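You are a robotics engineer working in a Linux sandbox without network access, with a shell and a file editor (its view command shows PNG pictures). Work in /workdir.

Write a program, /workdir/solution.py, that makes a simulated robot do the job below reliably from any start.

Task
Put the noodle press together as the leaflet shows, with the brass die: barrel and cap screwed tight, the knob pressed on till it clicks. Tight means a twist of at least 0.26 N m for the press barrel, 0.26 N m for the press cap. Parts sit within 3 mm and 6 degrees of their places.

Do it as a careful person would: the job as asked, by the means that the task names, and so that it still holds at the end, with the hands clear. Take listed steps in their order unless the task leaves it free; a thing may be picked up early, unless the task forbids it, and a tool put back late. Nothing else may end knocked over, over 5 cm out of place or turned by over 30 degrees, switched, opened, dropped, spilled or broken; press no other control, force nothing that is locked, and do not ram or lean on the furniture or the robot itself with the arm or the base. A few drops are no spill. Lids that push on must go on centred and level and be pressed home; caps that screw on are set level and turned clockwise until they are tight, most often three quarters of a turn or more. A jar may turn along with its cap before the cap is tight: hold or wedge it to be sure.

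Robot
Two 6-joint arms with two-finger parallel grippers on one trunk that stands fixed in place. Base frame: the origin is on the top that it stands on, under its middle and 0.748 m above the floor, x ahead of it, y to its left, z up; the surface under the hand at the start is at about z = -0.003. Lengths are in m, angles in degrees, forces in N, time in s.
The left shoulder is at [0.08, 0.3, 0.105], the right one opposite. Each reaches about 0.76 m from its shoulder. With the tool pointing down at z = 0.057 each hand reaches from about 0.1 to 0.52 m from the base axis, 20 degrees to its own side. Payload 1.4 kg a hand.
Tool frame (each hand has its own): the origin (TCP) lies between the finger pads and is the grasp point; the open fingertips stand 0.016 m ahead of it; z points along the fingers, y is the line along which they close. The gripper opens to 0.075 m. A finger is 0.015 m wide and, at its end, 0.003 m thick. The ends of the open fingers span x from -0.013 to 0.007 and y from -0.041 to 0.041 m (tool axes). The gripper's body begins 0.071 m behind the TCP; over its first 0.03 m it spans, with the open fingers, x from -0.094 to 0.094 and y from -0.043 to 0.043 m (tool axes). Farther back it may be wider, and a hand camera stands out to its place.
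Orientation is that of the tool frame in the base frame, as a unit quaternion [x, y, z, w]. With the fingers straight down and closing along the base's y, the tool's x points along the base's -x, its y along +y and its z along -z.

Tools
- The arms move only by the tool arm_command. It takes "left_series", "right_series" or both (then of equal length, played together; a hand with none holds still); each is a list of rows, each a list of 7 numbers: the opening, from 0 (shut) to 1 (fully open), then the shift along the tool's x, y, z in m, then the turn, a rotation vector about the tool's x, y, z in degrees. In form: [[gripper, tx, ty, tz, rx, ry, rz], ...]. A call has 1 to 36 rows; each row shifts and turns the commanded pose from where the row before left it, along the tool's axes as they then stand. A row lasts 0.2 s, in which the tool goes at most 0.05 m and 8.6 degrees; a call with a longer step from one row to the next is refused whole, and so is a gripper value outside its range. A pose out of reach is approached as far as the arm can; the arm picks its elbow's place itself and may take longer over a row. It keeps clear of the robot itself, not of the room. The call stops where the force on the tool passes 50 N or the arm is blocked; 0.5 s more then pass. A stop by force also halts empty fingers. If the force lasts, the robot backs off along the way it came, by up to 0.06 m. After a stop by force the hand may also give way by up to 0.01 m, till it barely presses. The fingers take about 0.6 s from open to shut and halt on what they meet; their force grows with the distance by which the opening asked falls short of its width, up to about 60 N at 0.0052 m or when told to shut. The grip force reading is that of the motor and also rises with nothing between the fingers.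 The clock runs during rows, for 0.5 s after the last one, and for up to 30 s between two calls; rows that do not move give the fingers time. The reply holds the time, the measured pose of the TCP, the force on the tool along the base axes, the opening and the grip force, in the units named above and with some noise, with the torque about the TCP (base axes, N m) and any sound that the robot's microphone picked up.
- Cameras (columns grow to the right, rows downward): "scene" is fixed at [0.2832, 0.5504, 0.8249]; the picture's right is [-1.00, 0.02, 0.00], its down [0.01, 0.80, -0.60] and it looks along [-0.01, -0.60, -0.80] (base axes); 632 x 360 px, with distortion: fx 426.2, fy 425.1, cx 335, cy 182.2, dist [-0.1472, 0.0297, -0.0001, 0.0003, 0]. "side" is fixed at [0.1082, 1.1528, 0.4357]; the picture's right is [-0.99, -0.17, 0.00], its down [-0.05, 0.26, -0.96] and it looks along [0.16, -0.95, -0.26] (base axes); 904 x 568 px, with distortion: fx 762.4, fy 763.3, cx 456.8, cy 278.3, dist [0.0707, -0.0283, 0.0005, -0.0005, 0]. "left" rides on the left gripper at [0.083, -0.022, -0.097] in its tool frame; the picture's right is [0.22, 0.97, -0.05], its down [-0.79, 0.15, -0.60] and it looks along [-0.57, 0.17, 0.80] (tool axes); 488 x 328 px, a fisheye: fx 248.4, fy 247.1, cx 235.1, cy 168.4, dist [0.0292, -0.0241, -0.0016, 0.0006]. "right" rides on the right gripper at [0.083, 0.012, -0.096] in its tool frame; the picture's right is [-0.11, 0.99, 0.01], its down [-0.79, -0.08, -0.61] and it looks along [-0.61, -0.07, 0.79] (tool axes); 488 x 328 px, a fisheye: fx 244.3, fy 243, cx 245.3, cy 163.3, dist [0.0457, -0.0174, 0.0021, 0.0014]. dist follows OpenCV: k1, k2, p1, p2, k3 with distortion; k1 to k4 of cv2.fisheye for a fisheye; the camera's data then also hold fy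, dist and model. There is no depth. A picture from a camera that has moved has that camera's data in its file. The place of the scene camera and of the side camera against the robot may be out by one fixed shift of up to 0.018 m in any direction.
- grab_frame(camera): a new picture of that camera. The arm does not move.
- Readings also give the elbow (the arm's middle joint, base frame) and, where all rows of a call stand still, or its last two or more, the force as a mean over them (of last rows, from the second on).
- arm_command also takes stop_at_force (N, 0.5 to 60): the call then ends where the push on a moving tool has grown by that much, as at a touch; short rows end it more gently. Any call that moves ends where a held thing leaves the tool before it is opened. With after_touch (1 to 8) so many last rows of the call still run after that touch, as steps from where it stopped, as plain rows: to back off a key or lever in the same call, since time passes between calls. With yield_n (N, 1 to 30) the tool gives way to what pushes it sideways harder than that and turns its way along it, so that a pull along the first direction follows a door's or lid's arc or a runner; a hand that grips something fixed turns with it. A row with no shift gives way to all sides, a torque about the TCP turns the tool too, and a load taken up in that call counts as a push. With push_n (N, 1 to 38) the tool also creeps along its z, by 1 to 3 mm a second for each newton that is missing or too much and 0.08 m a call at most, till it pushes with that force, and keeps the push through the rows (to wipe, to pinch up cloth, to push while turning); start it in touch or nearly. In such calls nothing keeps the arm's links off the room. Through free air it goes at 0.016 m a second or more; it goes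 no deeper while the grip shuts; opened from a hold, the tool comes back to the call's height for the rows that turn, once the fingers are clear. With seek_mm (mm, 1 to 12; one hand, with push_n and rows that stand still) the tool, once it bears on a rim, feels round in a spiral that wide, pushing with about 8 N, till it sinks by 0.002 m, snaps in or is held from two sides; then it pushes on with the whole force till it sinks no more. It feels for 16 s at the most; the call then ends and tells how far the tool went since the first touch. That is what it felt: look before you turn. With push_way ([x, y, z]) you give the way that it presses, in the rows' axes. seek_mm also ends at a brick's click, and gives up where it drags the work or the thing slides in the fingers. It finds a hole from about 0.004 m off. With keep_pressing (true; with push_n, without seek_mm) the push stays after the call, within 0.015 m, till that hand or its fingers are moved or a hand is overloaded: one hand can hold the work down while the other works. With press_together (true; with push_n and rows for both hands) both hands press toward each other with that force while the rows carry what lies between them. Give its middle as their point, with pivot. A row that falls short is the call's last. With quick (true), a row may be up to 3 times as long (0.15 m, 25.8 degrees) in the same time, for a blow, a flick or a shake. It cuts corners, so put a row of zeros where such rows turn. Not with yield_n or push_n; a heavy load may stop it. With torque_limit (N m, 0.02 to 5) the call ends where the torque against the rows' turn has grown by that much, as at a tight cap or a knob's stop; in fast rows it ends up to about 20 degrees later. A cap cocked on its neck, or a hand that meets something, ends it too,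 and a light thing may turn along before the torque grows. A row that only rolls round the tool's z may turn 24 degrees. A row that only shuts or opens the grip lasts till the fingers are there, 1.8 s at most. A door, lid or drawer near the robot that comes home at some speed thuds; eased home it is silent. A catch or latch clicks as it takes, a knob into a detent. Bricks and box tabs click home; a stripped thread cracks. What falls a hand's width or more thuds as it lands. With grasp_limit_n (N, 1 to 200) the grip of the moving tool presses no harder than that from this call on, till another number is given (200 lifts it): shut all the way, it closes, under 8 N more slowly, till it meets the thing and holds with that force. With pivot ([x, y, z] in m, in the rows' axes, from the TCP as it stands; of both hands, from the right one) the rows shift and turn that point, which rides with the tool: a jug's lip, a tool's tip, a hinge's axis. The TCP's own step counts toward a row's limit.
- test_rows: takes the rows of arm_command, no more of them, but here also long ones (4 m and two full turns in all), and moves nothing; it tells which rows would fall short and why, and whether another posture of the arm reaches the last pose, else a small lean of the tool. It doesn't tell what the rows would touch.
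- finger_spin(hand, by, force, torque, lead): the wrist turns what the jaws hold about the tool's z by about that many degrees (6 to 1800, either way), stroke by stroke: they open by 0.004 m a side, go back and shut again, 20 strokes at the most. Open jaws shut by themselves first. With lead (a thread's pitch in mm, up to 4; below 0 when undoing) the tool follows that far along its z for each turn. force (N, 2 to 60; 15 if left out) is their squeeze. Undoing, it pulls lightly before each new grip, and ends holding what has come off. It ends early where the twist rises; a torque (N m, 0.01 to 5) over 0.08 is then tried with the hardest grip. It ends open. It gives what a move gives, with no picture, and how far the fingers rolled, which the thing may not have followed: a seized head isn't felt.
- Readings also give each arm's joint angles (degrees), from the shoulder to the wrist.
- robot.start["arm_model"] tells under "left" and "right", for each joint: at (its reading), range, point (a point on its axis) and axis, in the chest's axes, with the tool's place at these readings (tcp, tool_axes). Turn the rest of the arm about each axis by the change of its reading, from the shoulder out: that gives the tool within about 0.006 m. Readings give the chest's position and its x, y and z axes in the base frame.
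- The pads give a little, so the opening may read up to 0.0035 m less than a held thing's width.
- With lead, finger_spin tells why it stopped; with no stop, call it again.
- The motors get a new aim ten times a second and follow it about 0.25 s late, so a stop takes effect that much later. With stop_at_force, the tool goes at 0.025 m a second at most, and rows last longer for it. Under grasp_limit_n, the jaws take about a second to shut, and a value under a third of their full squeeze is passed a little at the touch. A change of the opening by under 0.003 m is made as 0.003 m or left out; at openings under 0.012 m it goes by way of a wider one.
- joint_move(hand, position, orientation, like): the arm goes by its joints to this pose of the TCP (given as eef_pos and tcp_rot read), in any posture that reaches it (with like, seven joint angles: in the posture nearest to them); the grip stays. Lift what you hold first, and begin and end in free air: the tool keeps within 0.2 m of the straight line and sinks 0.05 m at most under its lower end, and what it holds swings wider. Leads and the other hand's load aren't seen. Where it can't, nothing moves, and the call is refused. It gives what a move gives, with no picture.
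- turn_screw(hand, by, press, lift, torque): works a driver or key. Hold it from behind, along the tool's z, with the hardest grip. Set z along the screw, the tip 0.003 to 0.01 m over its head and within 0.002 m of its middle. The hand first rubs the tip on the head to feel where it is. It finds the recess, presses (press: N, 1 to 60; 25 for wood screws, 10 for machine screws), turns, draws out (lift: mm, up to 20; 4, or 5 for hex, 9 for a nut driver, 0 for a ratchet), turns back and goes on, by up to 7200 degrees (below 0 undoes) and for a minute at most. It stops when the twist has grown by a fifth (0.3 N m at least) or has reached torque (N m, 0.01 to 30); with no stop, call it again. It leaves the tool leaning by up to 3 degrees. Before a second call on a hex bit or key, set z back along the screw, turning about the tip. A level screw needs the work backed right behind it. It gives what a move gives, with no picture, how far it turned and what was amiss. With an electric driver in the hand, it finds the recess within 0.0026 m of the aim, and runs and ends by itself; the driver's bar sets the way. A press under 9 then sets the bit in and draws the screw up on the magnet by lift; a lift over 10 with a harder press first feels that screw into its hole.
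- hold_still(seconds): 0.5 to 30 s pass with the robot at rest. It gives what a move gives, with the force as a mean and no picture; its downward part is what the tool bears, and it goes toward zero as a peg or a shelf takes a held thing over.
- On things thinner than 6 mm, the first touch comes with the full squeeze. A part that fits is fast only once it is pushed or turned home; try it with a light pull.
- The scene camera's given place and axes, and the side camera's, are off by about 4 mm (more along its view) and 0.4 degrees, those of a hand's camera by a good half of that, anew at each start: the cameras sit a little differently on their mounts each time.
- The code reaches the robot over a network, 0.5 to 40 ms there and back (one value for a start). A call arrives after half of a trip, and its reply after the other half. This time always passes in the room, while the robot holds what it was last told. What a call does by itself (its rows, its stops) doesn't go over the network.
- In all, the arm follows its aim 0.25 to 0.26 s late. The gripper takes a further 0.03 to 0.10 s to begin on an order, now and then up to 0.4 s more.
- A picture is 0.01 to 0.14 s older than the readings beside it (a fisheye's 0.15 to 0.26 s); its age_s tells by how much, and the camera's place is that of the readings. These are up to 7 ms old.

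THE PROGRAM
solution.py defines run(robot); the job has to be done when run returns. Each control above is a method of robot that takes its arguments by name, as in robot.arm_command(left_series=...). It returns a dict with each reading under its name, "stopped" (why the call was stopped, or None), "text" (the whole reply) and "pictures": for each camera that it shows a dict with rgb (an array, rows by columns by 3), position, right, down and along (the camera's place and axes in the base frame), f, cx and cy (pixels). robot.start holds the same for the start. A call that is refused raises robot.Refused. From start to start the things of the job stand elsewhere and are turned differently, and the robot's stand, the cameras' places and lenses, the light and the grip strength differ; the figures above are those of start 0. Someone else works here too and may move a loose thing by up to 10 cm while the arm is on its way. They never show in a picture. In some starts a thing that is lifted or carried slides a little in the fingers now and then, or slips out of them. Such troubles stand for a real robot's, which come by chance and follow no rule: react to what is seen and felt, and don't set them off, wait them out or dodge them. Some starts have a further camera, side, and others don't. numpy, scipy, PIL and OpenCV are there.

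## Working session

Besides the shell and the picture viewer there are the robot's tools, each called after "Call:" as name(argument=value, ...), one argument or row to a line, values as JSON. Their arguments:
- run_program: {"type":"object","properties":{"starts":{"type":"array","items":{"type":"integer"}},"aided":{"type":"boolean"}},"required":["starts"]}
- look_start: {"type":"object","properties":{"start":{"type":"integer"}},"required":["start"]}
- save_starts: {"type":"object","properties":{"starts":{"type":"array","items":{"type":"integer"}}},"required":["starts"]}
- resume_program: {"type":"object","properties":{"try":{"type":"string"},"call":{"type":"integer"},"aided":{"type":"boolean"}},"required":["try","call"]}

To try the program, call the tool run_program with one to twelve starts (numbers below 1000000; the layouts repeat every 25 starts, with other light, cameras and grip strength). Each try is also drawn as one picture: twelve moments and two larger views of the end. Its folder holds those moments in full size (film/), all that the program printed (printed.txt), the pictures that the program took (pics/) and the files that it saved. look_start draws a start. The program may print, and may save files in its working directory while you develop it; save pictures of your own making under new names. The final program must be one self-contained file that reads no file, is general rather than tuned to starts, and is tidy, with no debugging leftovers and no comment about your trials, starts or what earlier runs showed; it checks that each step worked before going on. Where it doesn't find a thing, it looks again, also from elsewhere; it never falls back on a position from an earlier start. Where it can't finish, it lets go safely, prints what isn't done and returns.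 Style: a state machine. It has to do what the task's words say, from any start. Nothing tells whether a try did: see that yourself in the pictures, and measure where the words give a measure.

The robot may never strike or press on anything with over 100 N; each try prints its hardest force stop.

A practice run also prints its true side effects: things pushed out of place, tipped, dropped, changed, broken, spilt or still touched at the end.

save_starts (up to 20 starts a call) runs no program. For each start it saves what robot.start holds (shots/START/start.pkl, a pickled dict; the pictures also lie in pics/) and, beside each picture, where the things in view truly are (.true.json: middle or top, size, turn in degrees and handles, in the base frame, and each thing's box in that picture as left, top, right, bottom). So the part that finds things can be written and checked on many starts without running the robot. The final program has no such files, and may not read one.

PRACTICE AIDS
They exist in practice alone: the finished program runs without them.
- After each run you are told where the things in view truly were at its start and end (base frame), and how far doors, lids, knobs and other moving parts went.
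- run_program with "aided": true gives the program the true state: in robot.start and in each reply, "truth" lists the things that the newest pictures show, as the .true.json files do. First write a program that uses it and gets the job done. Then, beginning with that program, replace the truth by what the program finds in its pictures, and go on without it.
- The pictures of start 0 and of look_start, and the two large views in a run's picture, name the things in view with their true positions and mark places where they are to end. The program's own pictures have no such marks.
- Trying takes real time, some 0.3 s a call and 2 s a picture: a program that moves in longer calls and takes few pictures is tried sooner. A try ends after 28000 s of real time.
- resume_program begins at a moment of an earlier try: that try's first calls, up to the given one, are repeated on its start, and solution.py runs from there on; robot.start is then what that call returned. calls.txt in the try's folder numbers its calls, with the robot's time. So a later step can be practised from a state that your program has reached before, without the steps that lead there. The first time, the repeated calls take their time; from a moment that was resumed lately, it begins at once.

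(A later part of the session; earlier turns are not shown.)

```bash
cd /workdir && cat src/p5_hand.py src/p4_find.py
```

```text
# -------------------------------------------------------------------------------------- arms

class Trouble(Exception):
    """A step did not work."""


class Lost(Trouble):
    """A thing is not where it was."""

    def __init__(self, name, how="is not where it was"):
        super().__init__(f"the {name} {how}")
        self.name = name


class Arm:
    """The kinematics of one arm, from the robot's own model."""
    USED = [0, 1, 3, 4, 5, 6]
    LINK_WEIGHTS = np.array([14.0, 10.0, 4.4, 3.9, 6.9])
    MARGIN = 2.5 * DEG

    def __init__(self, model, chest):
        self.rest = np.array(model["at"])[self.USED] * DEG
        self.low, self.high = np.array(model["range"])[self.USED].T * DEG
        self.points = np.array(model["point"])[self.USED] + chest
        self.axes = np.array(model["axis"])[self.USED]
        self.axes /= norm(self.axes, axis=1, keepdims=True)
        self.tool = frame(np.add(model["tcp"], chest), rotation(rotation_vector(np.array(model["tool_axes"]).T)))
        self.foot = self.points[0] * [1, 1, 0]

    def forward(self, joints):
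        """The tool's pose, its Jacobian and the places of the joints."""
        link, axes, points = np.eye(4), np.zeros((6, 3)), np.zeros((6, 3))
        for i, angle in enumerate(joints - self.rest):
            axes[i], points[i] = link[:3, :3] @ self.axes[i], transform(link, self.points[i])
            turn = rotation(self.axes[i] * angle)
            link = link @ frame(self.points[i] - turn @ self.points[i], turn)
        pose = link @ self.tool
        return pose, np.vstack([np.cross(axes, pose[:3, 3] - points).T, axes.T]), points

    def posture(self, joints, way):
        pose, jacobian, points = self.forward(joints)
        masses = np.array([points[1:3].mean(0), points[2:4].mean(0), points[4], points[5],
                           transform(pose, [-0.04, 0, -0.09])])
        carried = self.LINK_WEIGHTS * (np.arange(5) >= np.arange(6)[:, None] - 1)
        levers = carried @ masses - carried.sum(1, keepdims=True) * points
        return Posture(pose, joints, jacobian, (np.cross(UP, levers) * jacobian[3:].T).sum(1), way)

    def solve(self, pose, joints=None, margin=MARGIN):
        """Joint angles that give the pose, or None."""
        if joints is None:
            joints = np.array([0, 15, 85, 55, 90, 0]) * DEG
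            joints[0] = bearing(pose[:3, 3] - self.foot) * self.axes[0, 2]
        low = np.maximum(self.low + margin, [-np.inf, -np.inf, 22 * DEG + 2 * margin, -np.inf, -np.inf, -np.inf])
        scale = np.repeat([1, 0.2], 3)
        for _ in range(25):
            reached, jacobian, _ = self.forward(joints)
            miss, jacobian = difference(pose, reached) * scale, jacobian * scale[:, None]
            if norm(miss) < 0.02 * MM:
                return joints
            damping = (1e-6 + 0.02 * miss @ miss) * np.eye(6)
            step = jacobian.T @ np.linalg.solve(jacobian @ jacobian.T + damping, miss)
            joints = np.clip(joints + step / max(1, 2 * np.abs(step).max()), low, self.high - margin)
        return None


def camera_frame(picture):
    axes = np.array([picture["right"], picture["down"], picture["along"]], float).T
    return frame(picture["position"], rotation(rotation_vector(axes)))


class Hand:
    """Moves one arm.  All poses given to it are true ones: it allows for the estimated errors of
    the readings, for how far the arm trails and, when asked to push, for the joints' softness."""
    OPEN = 0.075
    STIFFNESS = np.array([350, 400, 350, 12, 10, 10.0])    # N m a radian
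    MOST_BEND = 25 * DEG                                    # of a joint; with more, the arm counts as blocked

    def __init__(self, robot, side, arm, world):
        self.robot, self.side, self.arm, self.world = robot, side, arm, world
        self.opening = self.OPEN
        self.way = np.zeros(6)         # as in Posture
        self.trim = np.zeros(6)        # by which the commands lead the tool
        self.load = np.zeros(6)        # the force and torque that the tool is to exert
        self.drag = 0.0                # the upward force that is read on the way down through free air
        self.clicked = False
        self._read(robot.start)
        self.aim = self.posture.joints
        self.command = self.posture.pose

    def _read(self, reply):
        side = self.side
        pose = frame(reply[side + "_eef_pos"], Rotation.from_quat(reply[side + "_tcp_rot"]).as_matrix())
        joints = np.array(reply[side + "_joint angles"])[Arm.USED] * DEG
        reached, jacobian, _ = self.arm.forward(joints)
        miss = difference(pose, reached) * np.repeat([1, 0.4], 3)
        self.posture = self.arm.posture(joints + np.linalg.lstsq(jacobian, miss, rcond=0.01)[0], self.way)
        self.gap = reply[side + "_finger_gap"]
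        self.force = np.array(reply[side + "_force"])
        self.moment = np.array(reply[side + "_moment"])
        self.clicked |= any(sound in str(reply.get("heard")) for sound in ("click", "snap"))

    @property
    def pose(self):
        return self.world.tool(self.side, self.posture)

    @property
    def position(self):
        return self.pose[:3, 3]

    @property
    def goal(self):
        """The pose that the tool was last sent to."""
        return self.world.tool(self.side, self.arm.posture(self.aim, self.way))

    def bearing(self, point):
        return bearing(point - self.arm.foot)

    def distance(self, point):
        return norm((point - self.arm.foot)[:2])

    def joints_for(self, pose, near=None, margin=Arm.MARGIN):
        """Joint readings at which the tool truly has this pose, or None."""
        joints = self.arm.solve(pose, margin=-3 * DEG) if near is None else near
        for limit in (-3 * DEG, margin):
            if joints is None:
                break
            error = self.world.tool_error(self.side, self.arm.posture(joints, self.way))
            joints = self.arm.solve(moved(pose, -error), joints, limit)
        return joints

    def reaches(self, pose, margin=1.2 * Arm.MARGIN):
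        return self.joints_for(pose, margin=margin) is not None

    def _send(self, commands, **options):
        """Plays commanded poses as rows."""
        rows = []
        for command in commands:
            step = difference(command, self.command)
            count = int(max(norm(step[:3]) / 0.048, norm(step[3:]) / (8.4 * DEG))) + 1
            for _ in range(count):
                back = self.command[:3, :3].T
                rows.append(np.r_[self.opening / self.OPEN, back @ step[:3] / count,
                                  back @ step[3:] / count / DEG].tolist())
                self.command = moved(self.command, step / count)
        for first in range(0, len(rows), 36):
            reply = self.robot.arm_command(**{self.side + "_series": rows[first:first + 36]}, **options)
            self._read(reply)
            stopped = reply["stopped"] or "".join(line for line in reply["text"].splitlines() if "out of reach" in line)
            if stopped:
                self.aim, self.load = self.posture.joints, np.zeros(6)
                self.command = self.posture.pose if reply["stopped"] else moved(self.posture.pose, self.trim)
            for name in self.world.carried_by(self.side):
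                if self.gap < 3 * MM or "left the tool" in stopped:
                    raise Lost(name, "has slipped out of the fingers")
            if stopped:
                raise Trouble(stopped)

    def _drive(self, path, load=np.zeros(6), rest=1):
        """Follows joint angles, one set a row, while the force and torque that the tool
        is to exert change evenly to load."""
        commands = []
        for i, joints in enumerate(path):
            self.way = np.clip(self.way + (joints - self.aim) / (0.3 * DEG), -1, 1)
            self.aim = joints
            exerted = self.load + (load - self.load) * (i + 1) / len(path)
            bend = self.arm.forward(joints)[1].T @ exerted / self.STIFFNESS
            room = np.where(bend > 0, self.arm.high - joints, joints - self.arm.low) - 2 * DEG
            bend /= max(1, *np.abs(bend) / np.clip(room, 0.1 * DEG, self.MOST_BEND))
            commands.append(moved(self.arm.forward(joints + bend)[0], self.trim))
        self.load = load
        self._send(commands + commands[-1:] * rest)

    def follow(self, poses, **options):
        """Goes through the poses, one a row; the joints turn evenly past those out of reach."""
        path = [self.aim]
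        for i, pose in enumerate(poses):
            joints = self.joints_for(pose, path[-1])
            if joints is not None:
                path[-1:] = np.linspace(path[-1], joints, i + 3 - len(path))
            elif pose is poses[-1]:
                raise Trouble(f"the {self.side} hand cannot reach its goal")
        self._drive(path[1:], **options)

    def line(self, start, end, step):
        """Poses from start to end; long ways curve round the foot of the arm."""
        swing = wrapped(self.bearing(end[:3, 3]) - self.bearing(start[:3, 3]))
        rest = difference(turned_about(end, self.arm.foot, -swing * UP), start)
        length = norm(rest[:3]) + abs(swing) * self.distance(end[:3, 3])
        count = int(max(length / step, norm(difference(end, start)[3:]) / (3.5 * step))) + 1
        return [turned_about(moved(start, rest * share), self.arm.foot, swing * share * UP)
                for share in np.arange(1, count + 1) / count]

    def move(self, *poses, step=0.035, **options):
        """Goes through the poses, at most step a row."""
        starts = (self.goal, *poses)
        self.follow([p for start, end in zip(starts, poses) for p in self.line(start, end, step)], **options)

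    def catch_up(self):
        """In free air: makes up for it if the tool has come to rest far from its goal."""
        miss = difference(self.goal, self.pose)
        if norm(miss[:3]) > 10 * MM or norm(miss[3:]) > 3 * DEG:
            self.trim += miss
            self.follow([self.goal], rest=2)

    def _steps_down(self, pose, point, step):
        """Goes down to the pose, steering a point of the tool onto its plumb line.
        Yields after each step how far that point has stayed behind."""
        height = max(0, self.goal[2, 3] - pose[2, 3])
        for left in np.linspace(height, 0, int(height / step) + 2)[1:]:
            goal = shifted(pose, left * UP)
            self.follow([goal], rest=0)
            miss = transform(goal, point) - transform(self.pose, point)
            yield -miss[2]
            self.trim[:2] += np.clip(0.5 * miss[:2], -MM, MM)

    def settle(self, pose, point=np.zeros(3)):
        """Comes down to a pose in free air, learning how far the arm trails on that way."""
        self.move(shifted(pose, 26 * MM * UP), shifted(pose, 7 * MM * UP), step=0.008)
        miss = difference(self.goal, self.pose)
        if miss[2] < -12 * MM:
            raise Trouble(f"something holds up the {self.side} hand")
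        self.trim += miss
        self.drag = self.force[2]
        for lag in self._steps_down(pose, point, 1.6 * MM):
            self.trim[2] -= np.clip(0.4 * lag, -0.7 * MM, 0.7 * MM)

    def lower(self, pose, point=np.zeros(3), step=1.3 * MM, give=3.5 * MM):
        """Goes on down to the pose, unless something holds it back by about give; tells if so."""
        for lag in self._steps_down(pose, point, step):
            if lag > give or lag > 0.35 * give and self.force[2] > self.drag + 1.3 * give / MM:
                return True
            if lag < 0.3 * MM:
                self.drag = max(self.drag, self.force[2])
        return False

    def grip(self, opening, force=200):
        self.opening = float(np.clip(opening, 0, self.OPEN))
        self._send([self.command] * 3, grasp_limit_n=force)

    def look(self):
        picture = self.robot.grab_frame(camera=self.side)["pictures"][self.side]
        self.posture = self.arm.posture(self.posture.joints, self.way)
        self.posture.pose = camera_frame(picture) @ inverse(self.world.mounts[self.side])
        view = View(picture, self.side, self.posture, self.world.mount(self.side), self.gap)
        self.world.begin(view)
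        return view


# ----------------------------------------------------------------------------------- finding

BODY_HEIGHTS = {"stand": 9 * MM, "die": 4 * MM, "barrel": 40 * MM, "piston": 8 * MM, "cap": 11 * MM, "knob": 27 * MM}
BLUE = -0.05               # the warmth of colour below which something is a tray


def floor_of(name):
    return 0.0 if name == "stand" else TRAY_FLOOR


def ramp(value, nought, one):
    return np.clip((value - nought) / (one - nought), 0, 1)


def warmth_of(colour):
    return (colour[..., 0] - colour[..., 2]) / (colour[..., 0] + colour[..., 2] + 10)


def body_points(name):
    """Points of a part at which its colour is taken."""
    radius = SHAPES[name].radius * (0.89 if name == "stand" else 0.6)
    return np.array([radius * heading(angle) + BODY_HEIGHTS[name] * UP for angle in np.arange(8) * 45 * DEG])


def colour_match(view, name, pixels):
    """From 0 to 1: whether the pixels are grey like the stand, red like the knob, or brass."""
    seen = view.clear[view.index(pixels)][..., None] + 1e-6
    colour = (view.colours(pixels) * seen).sum(-2) / seen.sum(-2)
    if name == "stand":
        return ramp(np.abs(warmth_of(colour)), 0.14, 0.06) * ramp(colour.mean(-1), 190, 120)
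    red, green, blue = np.moveaxis(colour, -1, 0)
    redness = ramp((red - green) / np.maximum(red - blue, 1), 0.5, 0.65)
    return ramp(warmth_of(colour), 0, 0.14) * (0.2 + 0.8 * (redness if name == "knob" else 1 - redness))


def grounded(world, view, name, place):
    """A part that shows so on a tray is there if there is blue round it, else lower, on the table."""
    camera, foot = world.camera(view), place[:3, 3] * [1, 1, 0] + (world.table + floor_of(name)) * UP
    ring = [foot + (SHAPES[name].radius + 8 * MM) * heading(angle) for angle in np.arange(24) * 15 * DEG]
    pixels = view.project(transform(inverse(camera), ring))
    if np.any(view.clear[view.index(pixels)] & (warmth_of(view.colours(pixels)) < BLUE)):
        return place
    ray = foot - camera[:3, 3]
    return shifted(place, -ray / ray[2] * floor_of(name))


def outline_match(view, shape, pose, size, into):
    """How plainly a picture shows a silhouette, and how blue it is round it, for a pose that is
    given from the camera's place and for each of several turns into the camera's axes."""
    points, tangents, outer = shape.edges(inverse(pose)[:3, 3] / size, 10 * MM if shape.height > 0.05 else 4 * MM)
    points, tangents = points[outer] * size, tangents[outer]
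    outward = points * [1, 1, 0] / norm(points[:, :2], axis=1, keepdims=True)
    pixels, ahead, around = (view.project(np.float32(transform(pose, points + nudge)) @ into)
                             for nudge in (0, MM * tangents, 12 * MM * outward))
    seen = view.clear[view.index(pixels)]
    edges = view.edge_match(pixels, (ahead - pixels)[..., ::-1] * [1, -1], 3 if shape.height > 0.05 else 2)
    blue = ramp(warmth_of(view.colours(around)), -0.03, -0.12)
    return (edges * seen).sum(1) / np.maximum(seen.sum(1), 0.8 * len(points)), (blue * seen).sum(1) / (seen.sum(1) + 1)


def sightings(world, view, name, tilt, anywhere):
    """Scores and places on the table where a picture seems to show a part with this tilt.
    Unless it may be anywhere, places on a tray score higher."""
    camera = world.camera(view)
    shape = ROUND_STAND if name == "stand" else SHAPES[name]
    height = camera[2, 3] - world.table - floor_of(name)
    large, lying = shape.height > 0.05, np.sin(tilt) > 0.5
    step = (4 if large else 3) / view.focal[0]
    sizes = world.size * np.array([0.95, 1, 1.05] if large and not lying else [1])
    yaws = np.arange(0, 360, 8 if large else 20) * DEG if lying else [0]
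    scores, places, found = [np.zeros(0)], [np.zeros((0, 3, 4))], []
    for dip in np.arange(step, 72 * DEG, step):
        foot = np.array([height * np.tan(dip), 0, -height])
        turns = Rotation.from_rotvec(np.arange(0, 2 * np.pi, step / np.sin(dip))[:, None] * UP).as_matrix()
        middles = view.project(turns @ (foot + UP * shape.height / 3) @ camera[:3, :3])
        turns = turns[((middles > 0) & (middles < view.clear.shape[::-1])).all(1)]
        into = np.float32(turns.transpose(0, 2, 1) @ camera[:3, :3])
        for size, yaw in product(sizes, yaws) if len(turns) else []:
            axes = rotation(UP * yaw) @ rotation([0, tilt, 0])
            pose = frame(foot - size * shape.ground(axes[:, 2], shape.height / 2), axes)
            colour = colour_match(view, name, view.project(transform(pose, body_points(name)) @ into))
            likely = colour > 0.1
            if likely.any():
                edges, blue = outline_match(view, shape, pose, size, into[likely])
                ground = 1 if anywhere else 0.6 + 0.4 * blue
                score = edges * ground * (0.3 + 0.7 * colour[likely]) * (1.15 - 0.4 * norm(foot))
                scores.append(score[score > 0.3])
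                places.append(turns[likely][score > 0.3] @ pose[:3])
    scores, places = np.concatenate(scores), np.concatenate(places)
    places[:, :, 3] += camera[:3, 3] - world.table * UP
    middles = (places @ [0, 0, shape.height / 2, 1])[:, :2]
    for other in world.carried_by("table"):
        room = max(SHAPES[other].radius, shape.radius) + 10 * MM
        scores[norm(middles - world.position(other)[:2], axis=1) < room] = 0
    while len(found) < 3 and scores.any():
        best = scores.argmax()
        found.append((scores[best], grounded(world, view, name, frame(places[best, :, 3], places[best, :, :3]))))
        scores[norm(middles - middles[best], axis=1) < 0.03] = 0
    return found


def adopt(world, view, name, place, doubt):
    """Enters a sighting into the estimate; returns how the whole outline of the part fits there."""
    before, trials = world.saved(), []
    for yaw in np.arange(0, 120, 20) * DEG if name == "stand" else [0]:
        world.restore(before)
        world.put(name, "table", place @ frame(axes=rotation(UP * yaw)), doubt)
        world.pin(view, name)
        trials.append((world.try_fit(view, [name]), world.saved()))
    fit, state = max(trials, key=lambda trial: trial[0].merit)
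    world.restore(state)
    return fit


def shows_hollow(world, view):
    """From 0 to 1: how plainly the far edge of the die's floor shows.  Its underside has none."""
    pose, camera = world.pose("die"), world.camera(view)
    angles = bearing(-transform(inverse(pose), camera[:3, 3])) + np.linspace(-70, 70, 20) * DEG
    radius, height = SHAPES["die"].corners[-2] * world.size
    pixels = view.project(transform(inverse(camera) @ pose, [radius * heading(a) + height * UP for a in angles]))
    normals = np.gradient(pixels, axis=0)[:, ::-1] * [1, -1]
    offsets, worth = view.edges_near(pixels, normals / norm(normals, axis=1, keepdims=True))
    return (worth * np.exp(-offsets ** 2)).sum(1).mean()


def confirm(world, views, name, place, doubt):
    """Fits a sighting to its own picture, the first, and to the others.  Returns how much speaks
    for it; nought unless most of the pictures that should show it bear it out."""
    merits, hollows, votes = [], [], -0.5
    for view in views:
        world.begin(view)
        fit = world.try_fit(view, [name]) if merits else adopt(world, view, name, place, doubt)
        if merits and fit.share < 0.5:
            continue
        if fit.quality > 0.65:
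            world.accept(fit)
            merits.append(fit.merit)
            hollows.append(shows_hollow(world, view) if name == "die" and place[2, 2] > 0.9 else 1)
        elif not merits:
            break
        votes += 1 if fit.quality > 0.65 else -1
    return sum(merits) * (1 if np.mean(hollows) > 0.2 else 0.5) if votes > 0 else 0


def find(world, views, name, near=None):
    """Looks for a part in the pictures and enters it into the estimate; tells if it is found.
    A part that was lost near some place may have fallen over, or lie on a tray's rim: of that,
    the pose that fits best is taken, with some favour for what is near, upright and level."""
    def strayed(place):
        return norm((place[:3, 3] - near)[:2])

    lost = near is not None
    level = [0.1, 0.1, 0, 0, 0, 8 * DEG] if name == "stand" else [0.1, 0.1, 0.3 * MM, 0, 0, 0]
    askew = [0.1, 0.1, 3 * MM, 6 * DEG, 6 * DEG, 10 * DEG]
    before = world.saved()
    finds = [(0, before)]
    for tilt in [0, *SHAPES[name].falls] if lost else [0]:
        seen = [(score + 0.2 * (lost and strayed(place) < 0.15), place, view)
                for view in views for score, place in sightings(world, view, name, tilt, lost or name == "stand")]
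        seen = sorted((sighting for sighting in seen if sighting[0] > 0.55), key=lambda sighting: -sighting[0])
        doubts = [askew] if np.sin(tilt) > 0.5 else [level, askew] if lost and name != "stand" else [level]
        for (_, place, view), doubt in product(seen[:5], doubts):
            merit = confirm(world, sorted(views, key=lambda other: other is not view), name, place, doubt)
            if merit > 0:
                if not lost:
                    return True
                odds = 1 + (strayed(place) / 0.25) ** 2 + 0.08 * (tilt > 0) + 0.08 * (doubt is askew)
                finds.append((merit / odds, world.saved()))
            world.restore(before)
    merit, best = max(finds, key=lambda found: found[0])
    world.restore(best)
    return merit > 0


class Ground:
    """What a picture shows of the ground round a place.  The trays are blue and flat; where the
    blue ends there is a tray's rim, or something lies there."""
    CELL = 3 * MM

    def __init__(self, world, view, place):
        ticks = np.arange(-45, 46) * self.CELL
        self.points = np.dstack(np.meshgrid(place[0] + ticks, place[1] + ticks, world.table + 9 * MM))
        pixels = view.project(transform(inverse(world.camera(view)), self.points))
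        hidden = world.hidden(view, self.points.reshape(-1, 3)).reshape(len(ticks), -1)
        for name in world.carried_by("table"):
            hidden |= norm((self.points - world.position(name))[..., :2], axis=2) < SHAPES[name].radius * world.size
        seen = view.clear[view.index(pixels)] & ~self._widened(hidden, 4 * MM)
        colours = view.colours(pixels)
        blue = cv2.medianBlur(np.uint8(warmth_of(colours) < BLUE), 3) > 0
        self.tray, self.other = seen & blue, seen & ~blue & (colours.max(2) > 28)

    def _widened(self, cells, by):
        across = 2 * round(by / self.CELL) + 1
        disc = cv2.getStructuringElement(cv2.MORPH_ELLIPSE, (across, across))
        return cv2.dilate(np.uint8(cells), disc) > 0

    def bumps(self):
        return self.points[self.tray & self._widened(self.other, self.CELL)]

    def bare_spots(self, radius):
        """Places on a tray with nothing that near them."""
        taken = self._widened(np.pad(~self.tray, 1, constant_values=True), radius)[1:-1, 1:-1]
        return self.points[~taken] + (TRAY_FLOOR - 9 * MM) * UP
```

```bash
cd /workdir && cat src/p2_view.py src/p3_world.py; cat dev/drop1.py dev/t24.py
```

```text
# ---------------------------------------------------------------------------------- pictures

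@dataclass
class Posture:
    """An arm as its motors tell it."""
    pose: np.ndarray       # of the tool
    joints: np.ndarray
    jacobian: np.ndarray
    weight: np.ndarray     # torque of the arm's own weight on each joint
    way: np.ndarray        # the way each joint turned last, from -1 to 1


class View:
    """One picture from a hand's fisheye camera."""
    CHANNELS = np.float32([[0.33, 0.34, 0.33], [0.8, 0, -0.8], [0.5, -1, 0.5]])
    DIRECTIONS = 12

    def __init__(self, picture, side, posture, mount, gap):
        self.side, self.posture, self.gap = side, posture, gap
        self.focal = np.array([picture["f"], picture["fy"]])
        self.centre = np.array([picture["cx"], picture["cy"]])
        self.lens = np.r_[np.asarray(picture["dist"])[3::-1], 1.0]
        raw = np.asarray(picture["rgb"], np.float32)
        self.colour = cv2.GaussianBlur(raw, (0, 0), 1.0)
        self.image = cv2.GaussianBlur(raw, (0, 0), 0.9) @ self.CHANNELS.T
        self.image[..., 0] = cv2.GaussianBlur(raw @ self.CHANNELS[0], (0, 0), 0.6)
        self.clear = self._clear_of_gripper(mount)
        gripper = self.colour[(cv2.erode(np.uint8(~self.clear), np.ones((15, 15))) > 0) & (self.colour.max(2) > 12)]
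        self.colour /= np.median(gripper / gripper.mean(1, keepdims=True), axis=0)
        self._edge_maps = {}

    def project(self, points):
        """Pixels of points given in the camera's axes."""
        off = np.hypot(points[..., 0], points[..., 1]) + 1e-12
        angle = np.arctan2(off, points[..., 2])
        bent = angle * np.polyval(self.lens, np.minimum(angle ** 2, 2.0))
        return points[..., :2] * (bent / off)[..., None] * self.focal + self.centre

    def _clear_of_gripper(self, mount):
        rows, columns = np.indices(self.colour.shape[:2])
        rim = norm((np.dstack([columns, rows]) - self.centre) / self.focal, axis=2) > 0.9
        clear = np.uint8(~(rim & (self.colour.max(2) < 10)))
        body = np.array([(x, y, z) for x in (-90, 5) for y in (-60, 60) for z in (-56, -100)]) * MM
        fingers = [(hull + [0, self.gap / 2, 0]) * [1, sign, 1] for hull in FINGER_HULLS for sign in (1, -1)]
        for hull in fingers + [body]:
            dense = (hull[:, None] + hull).reshape(-1, 3) / 2
            pixels = self.project(transform(inverse(mount), dense)).round().astype(np.int32)
            cv2.fillConvexPoly(clear, cv2.convexHull(pixels), 0)
        return cv2.erode(clear, np.ones((5, 5)), borderValue=0) > 0

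    def index(self, pixels):
        """Rows and columns of pixels; those outside land on the border, which is never clear."""
        pixels = (pixels + 0.5).astype(int)
        return tuple(np.clip(pixels[..., 1 - i], 0, self.clear.shape[i] - 1) for i in (0, 1))

    @staticmethod
    def _edge_worth(across, along, light):
        """From 0 to 1: how plainly an edge shows, by the squared gradients across and along it."""
        return across / (across + 6 * along + (1 + 0.03 * light) ** 2)

    def edge_match(self, pixels, normals, slack):
        """How plainly edges with these normals show within slack pixels of these places."""
        if not self._edge_maps:
            gx, gy = (cv2.Sobel(self.image, -1, *order, scale=1 / 8) for order in ((1, 0), (0, 1)))
            xx, xy, yy = (gx * gx).sum(2), (gx * gy).sum(2), (gy * gy).sum(2)
            maps = []
            for angle in np.arange(self.DIRECTIONS) * np.pi / self.DIRECTIONS:
                c, s = float(np.cos(angle)), float(np.sin(angle))
                across = c * c * xx + 2 * c * s * xy + s * s * yy
                beside = [cv2.warpAffine(across, np.float32([[1, 0, k * c], [0, 1, k * s]]), across.shape[::-1])
                          for k in (1.5, -1.5)]
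                crest = (across >= np.maximum(*beside)) & self.clear
                maps.append(np.uint8(250 * crest * self._edge_worth(across, xx + yy - across, self.image[..., 0])))
            self._edge_maps[0] = np.array(maps)
        if slack not in self._edge_maps:
            disc = cv2.getStructuringElement(cv2.MORPH_ELLIPSE, (2 * slack + 1, 2 * slack + 1))
            self._edge_maps[slack] = np.array([cv2.GaussianBlur(cv2.dilate(layer, disc), (0, 0), slack / 2)
                                               for layer in self._edge_maps[0]])
        direction = np.arctan2(normals[..., 1], normals[..., 0]) * self.DIRECTIONS / np.pi
        return self._edge_maps[slack][(direction.round().astype(int) % self.DIRECTIONS, *self.index(pixels))] / 250

    def edges_near(self, pixels, normals):
        """For each pixel the plainest few edges along its normal: their offsets and their worth."""
        offsets = np.arange(-6, 6.1, 0.5)
        line = pixels[:, None] + offsets[:, None] * normals[:, None]
        aside = 1.2 * normals[:, None, ::-1] * [1, -1]
        one, middle, other = (cv2.remap(self.image, np.float32(line + k * aside), None, cv2.INTER_CUBIC,
                                        borderMode=cv2.BORDER_REPLICATE) for k in (-1, 0, 1))
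        mean = (one + middle + other) / 3
        across = norm(mean[:, 4:] - mean[:, :-4], axis=2) / 2
        along = norm(one - other, axis=2)[:, 3:-3] / 2.4
        before, at, after = across[:, :-2], across[:, 1:-1], across[:, 2:]
        crest = (at > before) & (at >= after)
        worth = crest * self._edge_worth(at ** 2, along ** 2, mean[:, 3:-3, 0])
        places = offsets[3:-3] + crest * 0.25 * (before - after) / np.minimum(before - 2 * at + after, -1e-6)
        best = np.argsort(-worth, axis=1)[:, :4]
        return np.take_along_axis(places, best, 1), np.take_along_axis(worth, best, 1)

    def colours(self, pixels):
        """Colours at pixels, balanced so that the gripper is grey."""
        return self.colour[self.index(pixels)]


# ------------------------------------------------------------------------------ the estimate

PLAINLY = 0.5              # the quality of a fit from which on a thing counts as seen


@dataclass
class Thing:
    carrier: str           # "table", "stand", or the side of the hand that holds it
    place: np.ndarray      # its expected pose on the carrier


@dataclass
class Outline:
    """Expected edge points in a picture."""
    pixels: np.ndarray
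    normals: np.ndarray
    slopes: np.ndarray     # change of the pixels with the estimated numbers
    outer: np.ndarray      # which points lie on a silhouette
    share: float           # how much of the whole is in sight


@dataclass
class Fit:
    quality: float         # from 0 to 1: how much of the silhouette was met by edges
    share: float
    merit: float = -np.inf
    mean: np.ndarray = None
    spread: np.ndarray = None


class World:
    """A Kalman filter over the errors of both arms and cameras, the table's height, the parts'
    size and the pose of every part.  Its measurements are edges in the hands' pictures."""
    ARM_DOUBT = np.r_[np.array([1, 1.5, 1.2, 1.8, 1.2, 2.5]) * DEG,            # joints' zeros
                      np.array([0.01, 0.15, 0.25, 0.35, 0.25, 0.01]) * DEG,    # sag for each N m
                      np.full(6, 0.6 * DEG),                                   # joints' scales
                      np.array([0.05, 0.08, 0.06, 0.1, 0.1, 0.2]) * DEG,       # backlash
                      np.full(3, 2 * MM), np.full(3, 0.3 * DEG),               # foot of the arm
                      np.full(3, 3.5 * MM), np.full(3, 0.3 * DEG)]             # tool
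    PLAY = np.array([0.07, 0.1, 0.1, 0.14, 0.14, 0.16]) * DEG
    MOUNT_DOUBT = np.r_[2 * MM, 2 * MM, 3.5 * MM, np.full(3, 0.2 * DEG)]
    MODEL_DOUBT = np.r_[np.full(3, 0.15 * MM), np.full(3, 0.12 * DEG), 0.002]

    def __init__(self, mounts):
        self.mounts = mounts
        self.things = {}
        self.last_joints = {side: np.zeros(6) for side in SIDES}
        doubts = {"table": [8 * MM], "size": [0.03], "model": self.MODEL_DOUBT}
        doubts.update({name: np.zeros(6) for name in SHAPES})
        for side in SIDES:
            doubts.update({("arm", side): self.ARM_DOUBT, ("play", side): self.PLAY,
                           ("mount", side): self.MOUNT_DOUBT})
        ends = np.cumsum([len(doubt) for doubt in doubts.values()])
        self.slot = {key: slice(end - len(doubts[key]), end) for key, end in zip(doubts, ends)}
        self.mean = np.zeros(ends[-1])
        self.spread = np.diag(np.concatenate(list(doubts.values())) ** 2)

    # What is estimated

    def value(self, key):
        return self.mean[self.slot[key]]

    @property
    def size(self):
        return 1 + self.value("size")[0]

    @property
    def table(self):
        return self.value("table")[0]

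    def loosen(self, key, doubt, keep=1.0):
        """Keeps only that share of what is known about some numbers, and adds new doubt."""
        slot = self.slot[key]
        self.mean[slot] *= keep
        self.spread[slot] *= keep
        self.spread[:, slot] *= keep
        self.spread[slot, slot] += np.diag(np.square(doubt))

    def put(self, name, carrier, place, doubt):
        self.things[name] = Thing(carrier, place)
        self.loosen(name, doubt, keep=0.0)

    def carried_by(self, carrier):
        return [name for name, thing in self.things.items() if thing.carrier == carrier]

    def standing(self):
        """The things with a known place that no hand holds."""
        return self.carried_by("table") + (self.carried_by("stand") if "stand" in self.things else [])

    def mount(self, side):
        return self.mounts[side] @ moved(np.eye(4), self.value(("mount", side)))

    @staticmethod
    def _arm_errors(posture):
        """How each of an arm's unknowns moves its tool."""
        jacobian, pose = posture.jacobian, posture.pose
        middle = np.array([0, 15, 85, 55, 90, 0]) * DEG
        return np.hstack([jacobian, jacobian * posture.weight, jacobian * (posture.joints - middle),
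                          jacobian * posture.way, twist_map(-pose[:3, 3]), np.kron(np.eye(2), pose[:3, :3])])

    def _play_kept(self, side, posture):
        return np.exp(-np.abs(posture.joints - self.last_joints[side]).max() / (25 * DEG))

    def tool_error(self, side, posture):
        """The step from where a tool is read to where it truly is."""
        play = self.value(("play", side)) * self._play_kept(side, posture)
        return self._arm_errors(posture) @ self.value(("arm", side)) + posture.jacobian @ play

    def tool(self, side, posture):
        return moved(posture.pose, self.tool_error(side, posture))

    def camera(self, view):
        return self.tool(view.side, view.posture) @ self.mount(view.side)

    def place(self, name):
        """A part's pose on its carrier."""
        thing, step = self.things[name], self.value(name)
        if thing.carrier in SIDES:
            return moved(np.eye(4), step) @ thing.place
        place = moved(thing.place, step)
        if thing.carrier == "stand":
            place[:3, 3] *= self.size
        return place

    def _carrier_pose(self, name, posture):
        carrier = self.things[name].carrier
        if carrier in SIDES:
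            return self.tool(carrier, posture)
        return self.pose("stand") if carrier == "stand" else frame(UP * self.table)

    def pose(self, name, posture=None):
        """A part's pose in the base frame; a held one needs the posture of its arm."""
        return self._carrier_pose(name, posture) @ self.place(name)

    def position(self, name):
        return self.pose(name)[:3, 3]

    def footing(self, name, height=None):
        """The ground under a part's middle, or under its axis at that height; on the press, its foot."""
        shape, pose = SHAPES[name], self.pose(name)
        ground = self.size * shape.ground(pose[:3, 2], height or shape.height / 2)
        return pose[:3, 3] + ground * (self.things[name].carrier == "table")

    # What a picture should show

    def _twists(self, name, view):
        """How a hand, the table or a part moves with each of the estimated numbers."""
        twists = np.zeros((6, len(self.mean)))
        if name == "table":
            twists[2, self.slot[name]] = 1
        elif name in SIDES:
            at_tool = twist_map(view.posture.pose[:3, 3])
            twists[:, self.slot["arm", name]] = at_tool @ self._arm_errors(view.posture)
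            twists[:, self.slot["play", name]] = at_tool @ view.posture.jacobian
        else:
            carrier, base = self.things[name].carrier, self._carrier_pose(name, view.posture)
            pivot = base[:3, 3] if carrier in SIDES else self.position(name)
            twists = self._twists(carrier, view)
            twists[:, self.slot[name]] = twist_map(pivot, base[:3, :3])
        return twists

    def hidden(self, view, points, but=None):
        """Which points lie behind a known part."""
        eye = self.camera(view)[:3, 3]
        rays = (points - eye) / norm(points - eye, axis=1, keepdims=True)
        hidden = np.zeros(len(points), bool)
        for name in self.standing() + self.carried_by(view.side):
            if name != but:
                shape, pose = SHAPES[name], self.pose(name, view.posture)
                to_middle = transform(pose, UP * shape.height / 2) - eye
                near = norm(np.cross(rays, to_middle), axis=1) < 1.1 * np.hypot(shape.radius, shape.height / 2)
                if near.any():
                    into = inverse(pose)
                    hidden[near] |= shape.hides(transform(into, points[near]) / self.size,
                                                transform(into, eye) / self.size)
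        return hidden

    def _between_fingers(self, view, points):
        """Which points the camera sees in the gap of its own fingers."""
        points = transform(inverse(self.tool(view.side, view.posture)), points)
        return ((np.abs(points[:, 1]) < view.gap / 2 - 3 * MM) & (points[:, 2] > -50 * MM)
                & (norm(points, axis=1) < 0.07) & (abs(self.mount(view.side)[1, 3]) < view.gap / 2 + 5 * MM))

    def _edge_points(self, view, name, eye):
        """Points and tangents in the base frame, which are outer ones, and the centre of scaling."""
        if name == "fingers":
            rows = [np.r_[start + (end - start) * along + [0, view.gap / 2, 0], end - start] * ([1, sign, 1] * 2)
                    for sign in (1, -1) for start, end in FINGER_EDGES
                    for along in np.linspace(0, 1, 4 + int(norm(end - start) / (3 * MM)))[1:-1]]
            rows, tool = np.array(rows), self.tool(view.side, view.posture)
            points = transform(tool, rows[:, :3])
            return points, rows[:, 3:] @ tool[:3, :3].T, np.ones(len(rows), bool), points
        shape, pose = SHAPES[name], self.pose(name, view.posture)
        eye = transform(inverse(pose), eye) / self.size
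        spacing = min(4 * MM, 3 * norm(eye - UP * shape.height / 2) / view.focal[0])
        points, tangents, outer = shape.edges(eye, spacing)
        centre = self.position("stand") if self.things[name].carrier == "stand" else pose[:3, 3]
        return transform(pose, points * self.size), tangents @ pose[:3, :3].T, outer, centre

    def outline(self, view, names):
        camera = self.camera(view)
        into = inverse(camera)
        camera_twists = self._twists(view.side, view)
        camera_twists[:, self.slot["mount", view.side]] = twist_map(camera[:3, 3], camera[:3, :3])
        pieces, whole, middle = [], 0, None
        for name in names:
            points, tangents, outer, centre = self._edge_points(view, name, camera[:3, 3])
            middle = points.mean(0) if middle is None else middle
            whole += outer.sum()
            pixels = view.project(transform(into, points))
            seen = view.clear[view.index(pixels)] | self._between_fingers(view, points) | (name == "fingers")
            seen[seen] = ~self.hidden(view, points[seen], but=name)
            growth = (points - centre)[seen] / self.size
            points, tangents, pixels = points[seen], tangents[seen], pixels[seen]
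            nudged = view.project(transform(into, points[:, None] + 1e-5 * np.eye(3)))
            shift = (nudged - pixels[:, None]).transpose(0, 2, 1) / 1e-5
            twists = self._twists(view.side if name == "fingers" else name, view) - camera_twists
            model = self.slot["model"].start
            twists[:, model:model + 6] = twist_map(middle)
            slopes = np.concatenate([shift, np.cross(points[:, None], shift)], axis=2) @ twists
            slopes[:, :, self.slot["size"]] = shift @ growth[:, :, None]
            slopes[:, :, model + 6:model + 7] = shift @ (points - middle)[:, :, None]
            along = (shift @ tangents[:, :, None])[:, :, 0]
            normals = along[:, ::-1] * [1, -1] / (norm(along, axis=1, keepdims=True) + 1e-12)
            pieces.append((pixels, normals, slopes, outer[seen]))
        pixels, normals, slopes, outer = map(np.concatenate, zip(*pieces))
        return Outline(pixels, normals, slopes, outer, outer.sum() / max(whole, 1))

    # Fitting

    def begin(self, view):
        """Takes note of a new picture: the joints' play has changed since the last one."""
        keep = 0.97 * self._play_kept(view.side, view.posture)
        self.loosen(("play", view.side), self.PLAY * np.sqrt(1 - keep ** 2), keep)
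        self.last_joints[view.side] = view.posture.joints

    def pin(self, view, name):
        """Learns that a part shows in this picture about where it is now expected."""
        slopes = self.outline(view, [name]).slopes
        if len(slopes):
            shared = self.spread @ slopes.mean(0).T
            self.spread -= shared @ np.linalg.solve(slopes.mean(0) @ shared + 9 * np.eye(2), shared.T)

    @staticmethod
    def _guesses(view, outline, root):
        """A few distinct corrections, in units of doubt, that bring the outline onto edges."""
        random = np.random.default_rng(0)
        some = np.argsort(random.random(len(outline.outer)) - 0.5 * outline.outer)[:130]
        slopes = (outline.slopes[some] @ root).reshape(-1, len(root))
        shapes, sizes, axes = np.linalg.svd(slopes / np.sqrt(len(some)), full_matrices=False)
        wide = sizes > 0.5
        if sizes[0] < 1.0:
            return [np.zeros(len(root))]
        sizes, axes = sizes[wide], axes[wide]
        shapes = np.float32(shapes[:, wide] * sizes * np.sqrt(len(some))).T
        cloud = 1.3 * random.standard_normal((int(np.clip(300 * sizes[0], 500, 5000)), len(sizes)))
        for slack in (6, 4, 3, 2, 2, 1, 1):
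            if slack > max(2, sizes[0]):
                continue
            pixels = np.float32(outline.pixels[some]) + (np.float32(cloud) @ shapes).reshape(len(cloud), -1, 2)
            match = view.edge_match(pixels, outline.normals[some], slack).mean(1)
            best = cloud[np.argsort(0.004 * (cloud ** 2).sum(1) - match)[:60]]
            jitter = random.standard_normal((14, *best.shape)) * np.minimum(0.6, 0.55 * slack / sizes)
            cloud = np.vstack([best, *(best + jitter)])
        guesses = [np.zeros(len(sizes))]
        for guess in best:
            if len(guesses) < 4 and all(norm((guess - other) * sizes) > 1.5 for other in guesses):
                guesses.append(guess)
        return [guess @ axes for guess in guesses]

    def _refine(self, view, names, root, guess):
        """Draws the outline onto the nearest edges, from a guess; the estimate stays as it is."""
        prior, fit = self.mean, Fit(0.0, 0.0)
        for widths in ((2, 1.5, 1.2, 1), (1, 0.8, 0.7, 0.7, 0.7)):
            self.mean = prior + root @ guess
            outline = self.outline(view, names)
            self.mean = prior
            if outline.outer.sum() < 12:
                return Fit(0.0, outline.share)
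            offsets, worth = view.edges_near(outline.pixels, outline.normals)
            slopes = np.einsum("ni,nij->nj", outline.normals, outline.slopes) @ root
            offsets = offsets + (slopes @ guess)[:, None]
            trust = np.where(outline.outer, 1.5, 0.7)
            for width in widths:
                pull = worth * np.exp(-0.5 * ((offsets - (slopes @ guess)[:, None]) / width) ** 2)
                total = pull.sum(1)
                weights = trust / (total + 0.25)
                firmness = np.eye(len(root)) + slopes.T @ (slopes * (weights * total)[:, None])
                guess = np.linalg.solve(firmness, slopes.T @ (weights * (pull * offsets).sum(1)))
            merit = 0.5 * np.mean(trust * np.log1p(total / 0.25)) * min(len(total), 150) - 0.5 * guess @ guess
            fit = Fit(np.mean(np.minimum(total / 0.35, 1)[outline.outer]), outline.share, merit,
                      prior + root @ guess, root @ np.linalg.solve(firmness, root.T))
        return fit

    def try_fit(self, view, names):
        """The best fit of these parts, taken together, to a picture."""
        self.loosen("model", self.MODEL_DOUBT, keep=0.0)
        outline = self.outline(view, names)
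        if outline.outer.sum() < 12:
            return Fit(0.0, outline.share)
        root = np.linalg.cholesky(self.spread + 1e-12 * np.eye(len(self.mean)))
        fits = [self._refine(view, names, root, guess) for guess in self._guesses(view, outline, root)]
        return max(fits, key=lambda fit: fit.merit)

    def accept(self, fit):
        self.mean, self.spread = fit.mean.copy(), (fit.spread + fit.spread.T) / 2

    def fit(self, view, names):
        """Fits parts to a picture and learns from it if they are plainly there."""
        fit = self.try_fit(view, names)
        if fit.quality >= PLAINLY:
            self.accept(fit)

    def _fit_moved(self, view, names, doubt, shift=0):
        before = self.saved()
        self.value(names[0])[:3] += shift
        self.loosen(names[0], doubt)
        fit = self.try_fit(view, names)
        self.restore(before)
        return fit

    def track(self, view, names, doubt, shifts=()):
        """Fits parts to a picture, allowing that the first may have moved by about doubt, and if
        that fits poorly, by one of the shifts.  Returns how plainly the parts are there; 1 if the
        picture cannot show them."""
        fit = self.try_fit(view, names)
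        if fit.mean is None:
            return 1.0
        other = self._fit_moved(view, names, doubt)
        if other.merit > fit.merit + 8 and other.quality > 0.6:
            fit = other
        if fit.quality < 0.75:
            others = [self._fit_moved(view, names, doubt, shift) for shift in shifts]
            fit = max([other for other in others if other.quality > max(0.75, fit.quality + 0.15)],
                      key=lambda other: other.merit * other.quality, default=fit)
        if fit.quality >= PLAINLY:
            self.accept(fit)
        return fit.quality

    def saved(self):
        return dict(self.things), self.mean.copy(), self.spread.copy()

    def restore(self, saved):
        self.things, self.mean, self.spread = dict(saved[0]), saved[1].copy(), saved[2].copy()


RNG=None; DROPPED=set()
def _carry(s):
    global RNG
    if RNG is None: RNG=np.random.default_rng(int(abs(s.robot.start['left_eef_pos'][0])*1e4+abs(s.robot.start['pictures']['left']['f'])*1e3))
    name,h=s.name,s.hand
    if name in DROPPED:
        print('RECOVERED',name,tr(name),'troubles',s.troubles); s.onward=State.SET_DOWN; s.set_down(); nxt(s); return State.CHOOSE
    DROPPED.add(name)
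    p=h.position; b=h.bearing(p); r=np.clip(h.distance(p),.36,.5); p=h.arm.foot+r*heading(b)
    up=frame(p+.17*UP,leaning(b,88*DEG)); s.go(up)
    inv=name in('die','cap','knob') and RNG.random()<.7
    roll=(112 if inv else RNG.uniform(40,90))*RNG.choice([-1,1])*DEG
    q=up@frame(axes=rotation(UP*roll)); h.move(q)
    q=shifted(q,-UP*(.09 if inv else .06)); h.move(q)
    h.grip(Hand.OPEN); h.follow([h.goal]*8)
    s.forget(name); h.move(shifted(q,UP*.09),up)
    print('DROP',name,inv)
    return State.CHOOSE
def nxt(s):
    s.todo.pop(0); s.troubles=0; s.grounds=[]; s.planner.missing.clear()
Job.carry=_carry
_fin=Job.finish
def _fin2(s):
    if s.todo:
        print('GAVE UP',s.name); nxt(s); return State.CHOOSE
    return _fin(s)
Job.finish=_fin2
from off import *
ims=[]
for k in range(25):
    st=pickle.load(open(f'/workdir/shots/{k}/start.pkl','rb'))
    if 'side' not in st['pictures']: continue
    p=st['pictures']['side']; C=camera_frame(p)
    side=min(SIDES,key=lambda s:norm(np.array(st[s+'_eef_pos'])-C[:3,3]))
    T=frame(st[side+'_eef_pos'],Rotation.from_quat(st[side+'_tcp_rot']).as_matrix())
    K=np.array([[p['f'],0,p['cx']],[0,p['fy'],p['cy']],[0,0,1]])
    pr=lambda X: cv2.projectPoints(transform(inverse(C)@T,np.array(X,float).reshape(-1,3)),np.zeros(3),np.zeros(3),K,np.array(p['dist']))[0][:,0]
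    c=pr([0,0,-.11])[0]; d=norm(T[:3,3]-C[:3,3]); s=p['f']/d; n=int(.17*s); sc=720/(2*n)
    im=cv2.resize(cv2.getRectSubPix(np.asarray(p['rgb'],np.uint8),(2*n,2*n),tuple(c)),(720,720),interpolation=cv2.INTER_CUBIC)
    im=np.uint8(255*(im/255.)**.6)
    for b in GRIPPER_BALLS:
        q=(pr(b[:3])[0]-c)*sc+360; cv2.circle(im,(int(q[0]),int(q[1])),int(b[3]*s*sc),(0,255,0),1)
    for x in [(0,.04,.017),(0,-.04,.017),(.083,0,-.097)]:
        q=(pr(x)[0]-c)*sc+360; cv2.circle(im,(int(q[0]),int(q[1])),3,(255,0,0),-1)
    print(k,s,transform(inverse(T),C[:3,3])); ims.append((s,im))
ims.sort(key=lambda x:-x[0])
mont([i for s,i in ims[:4]],2)
```

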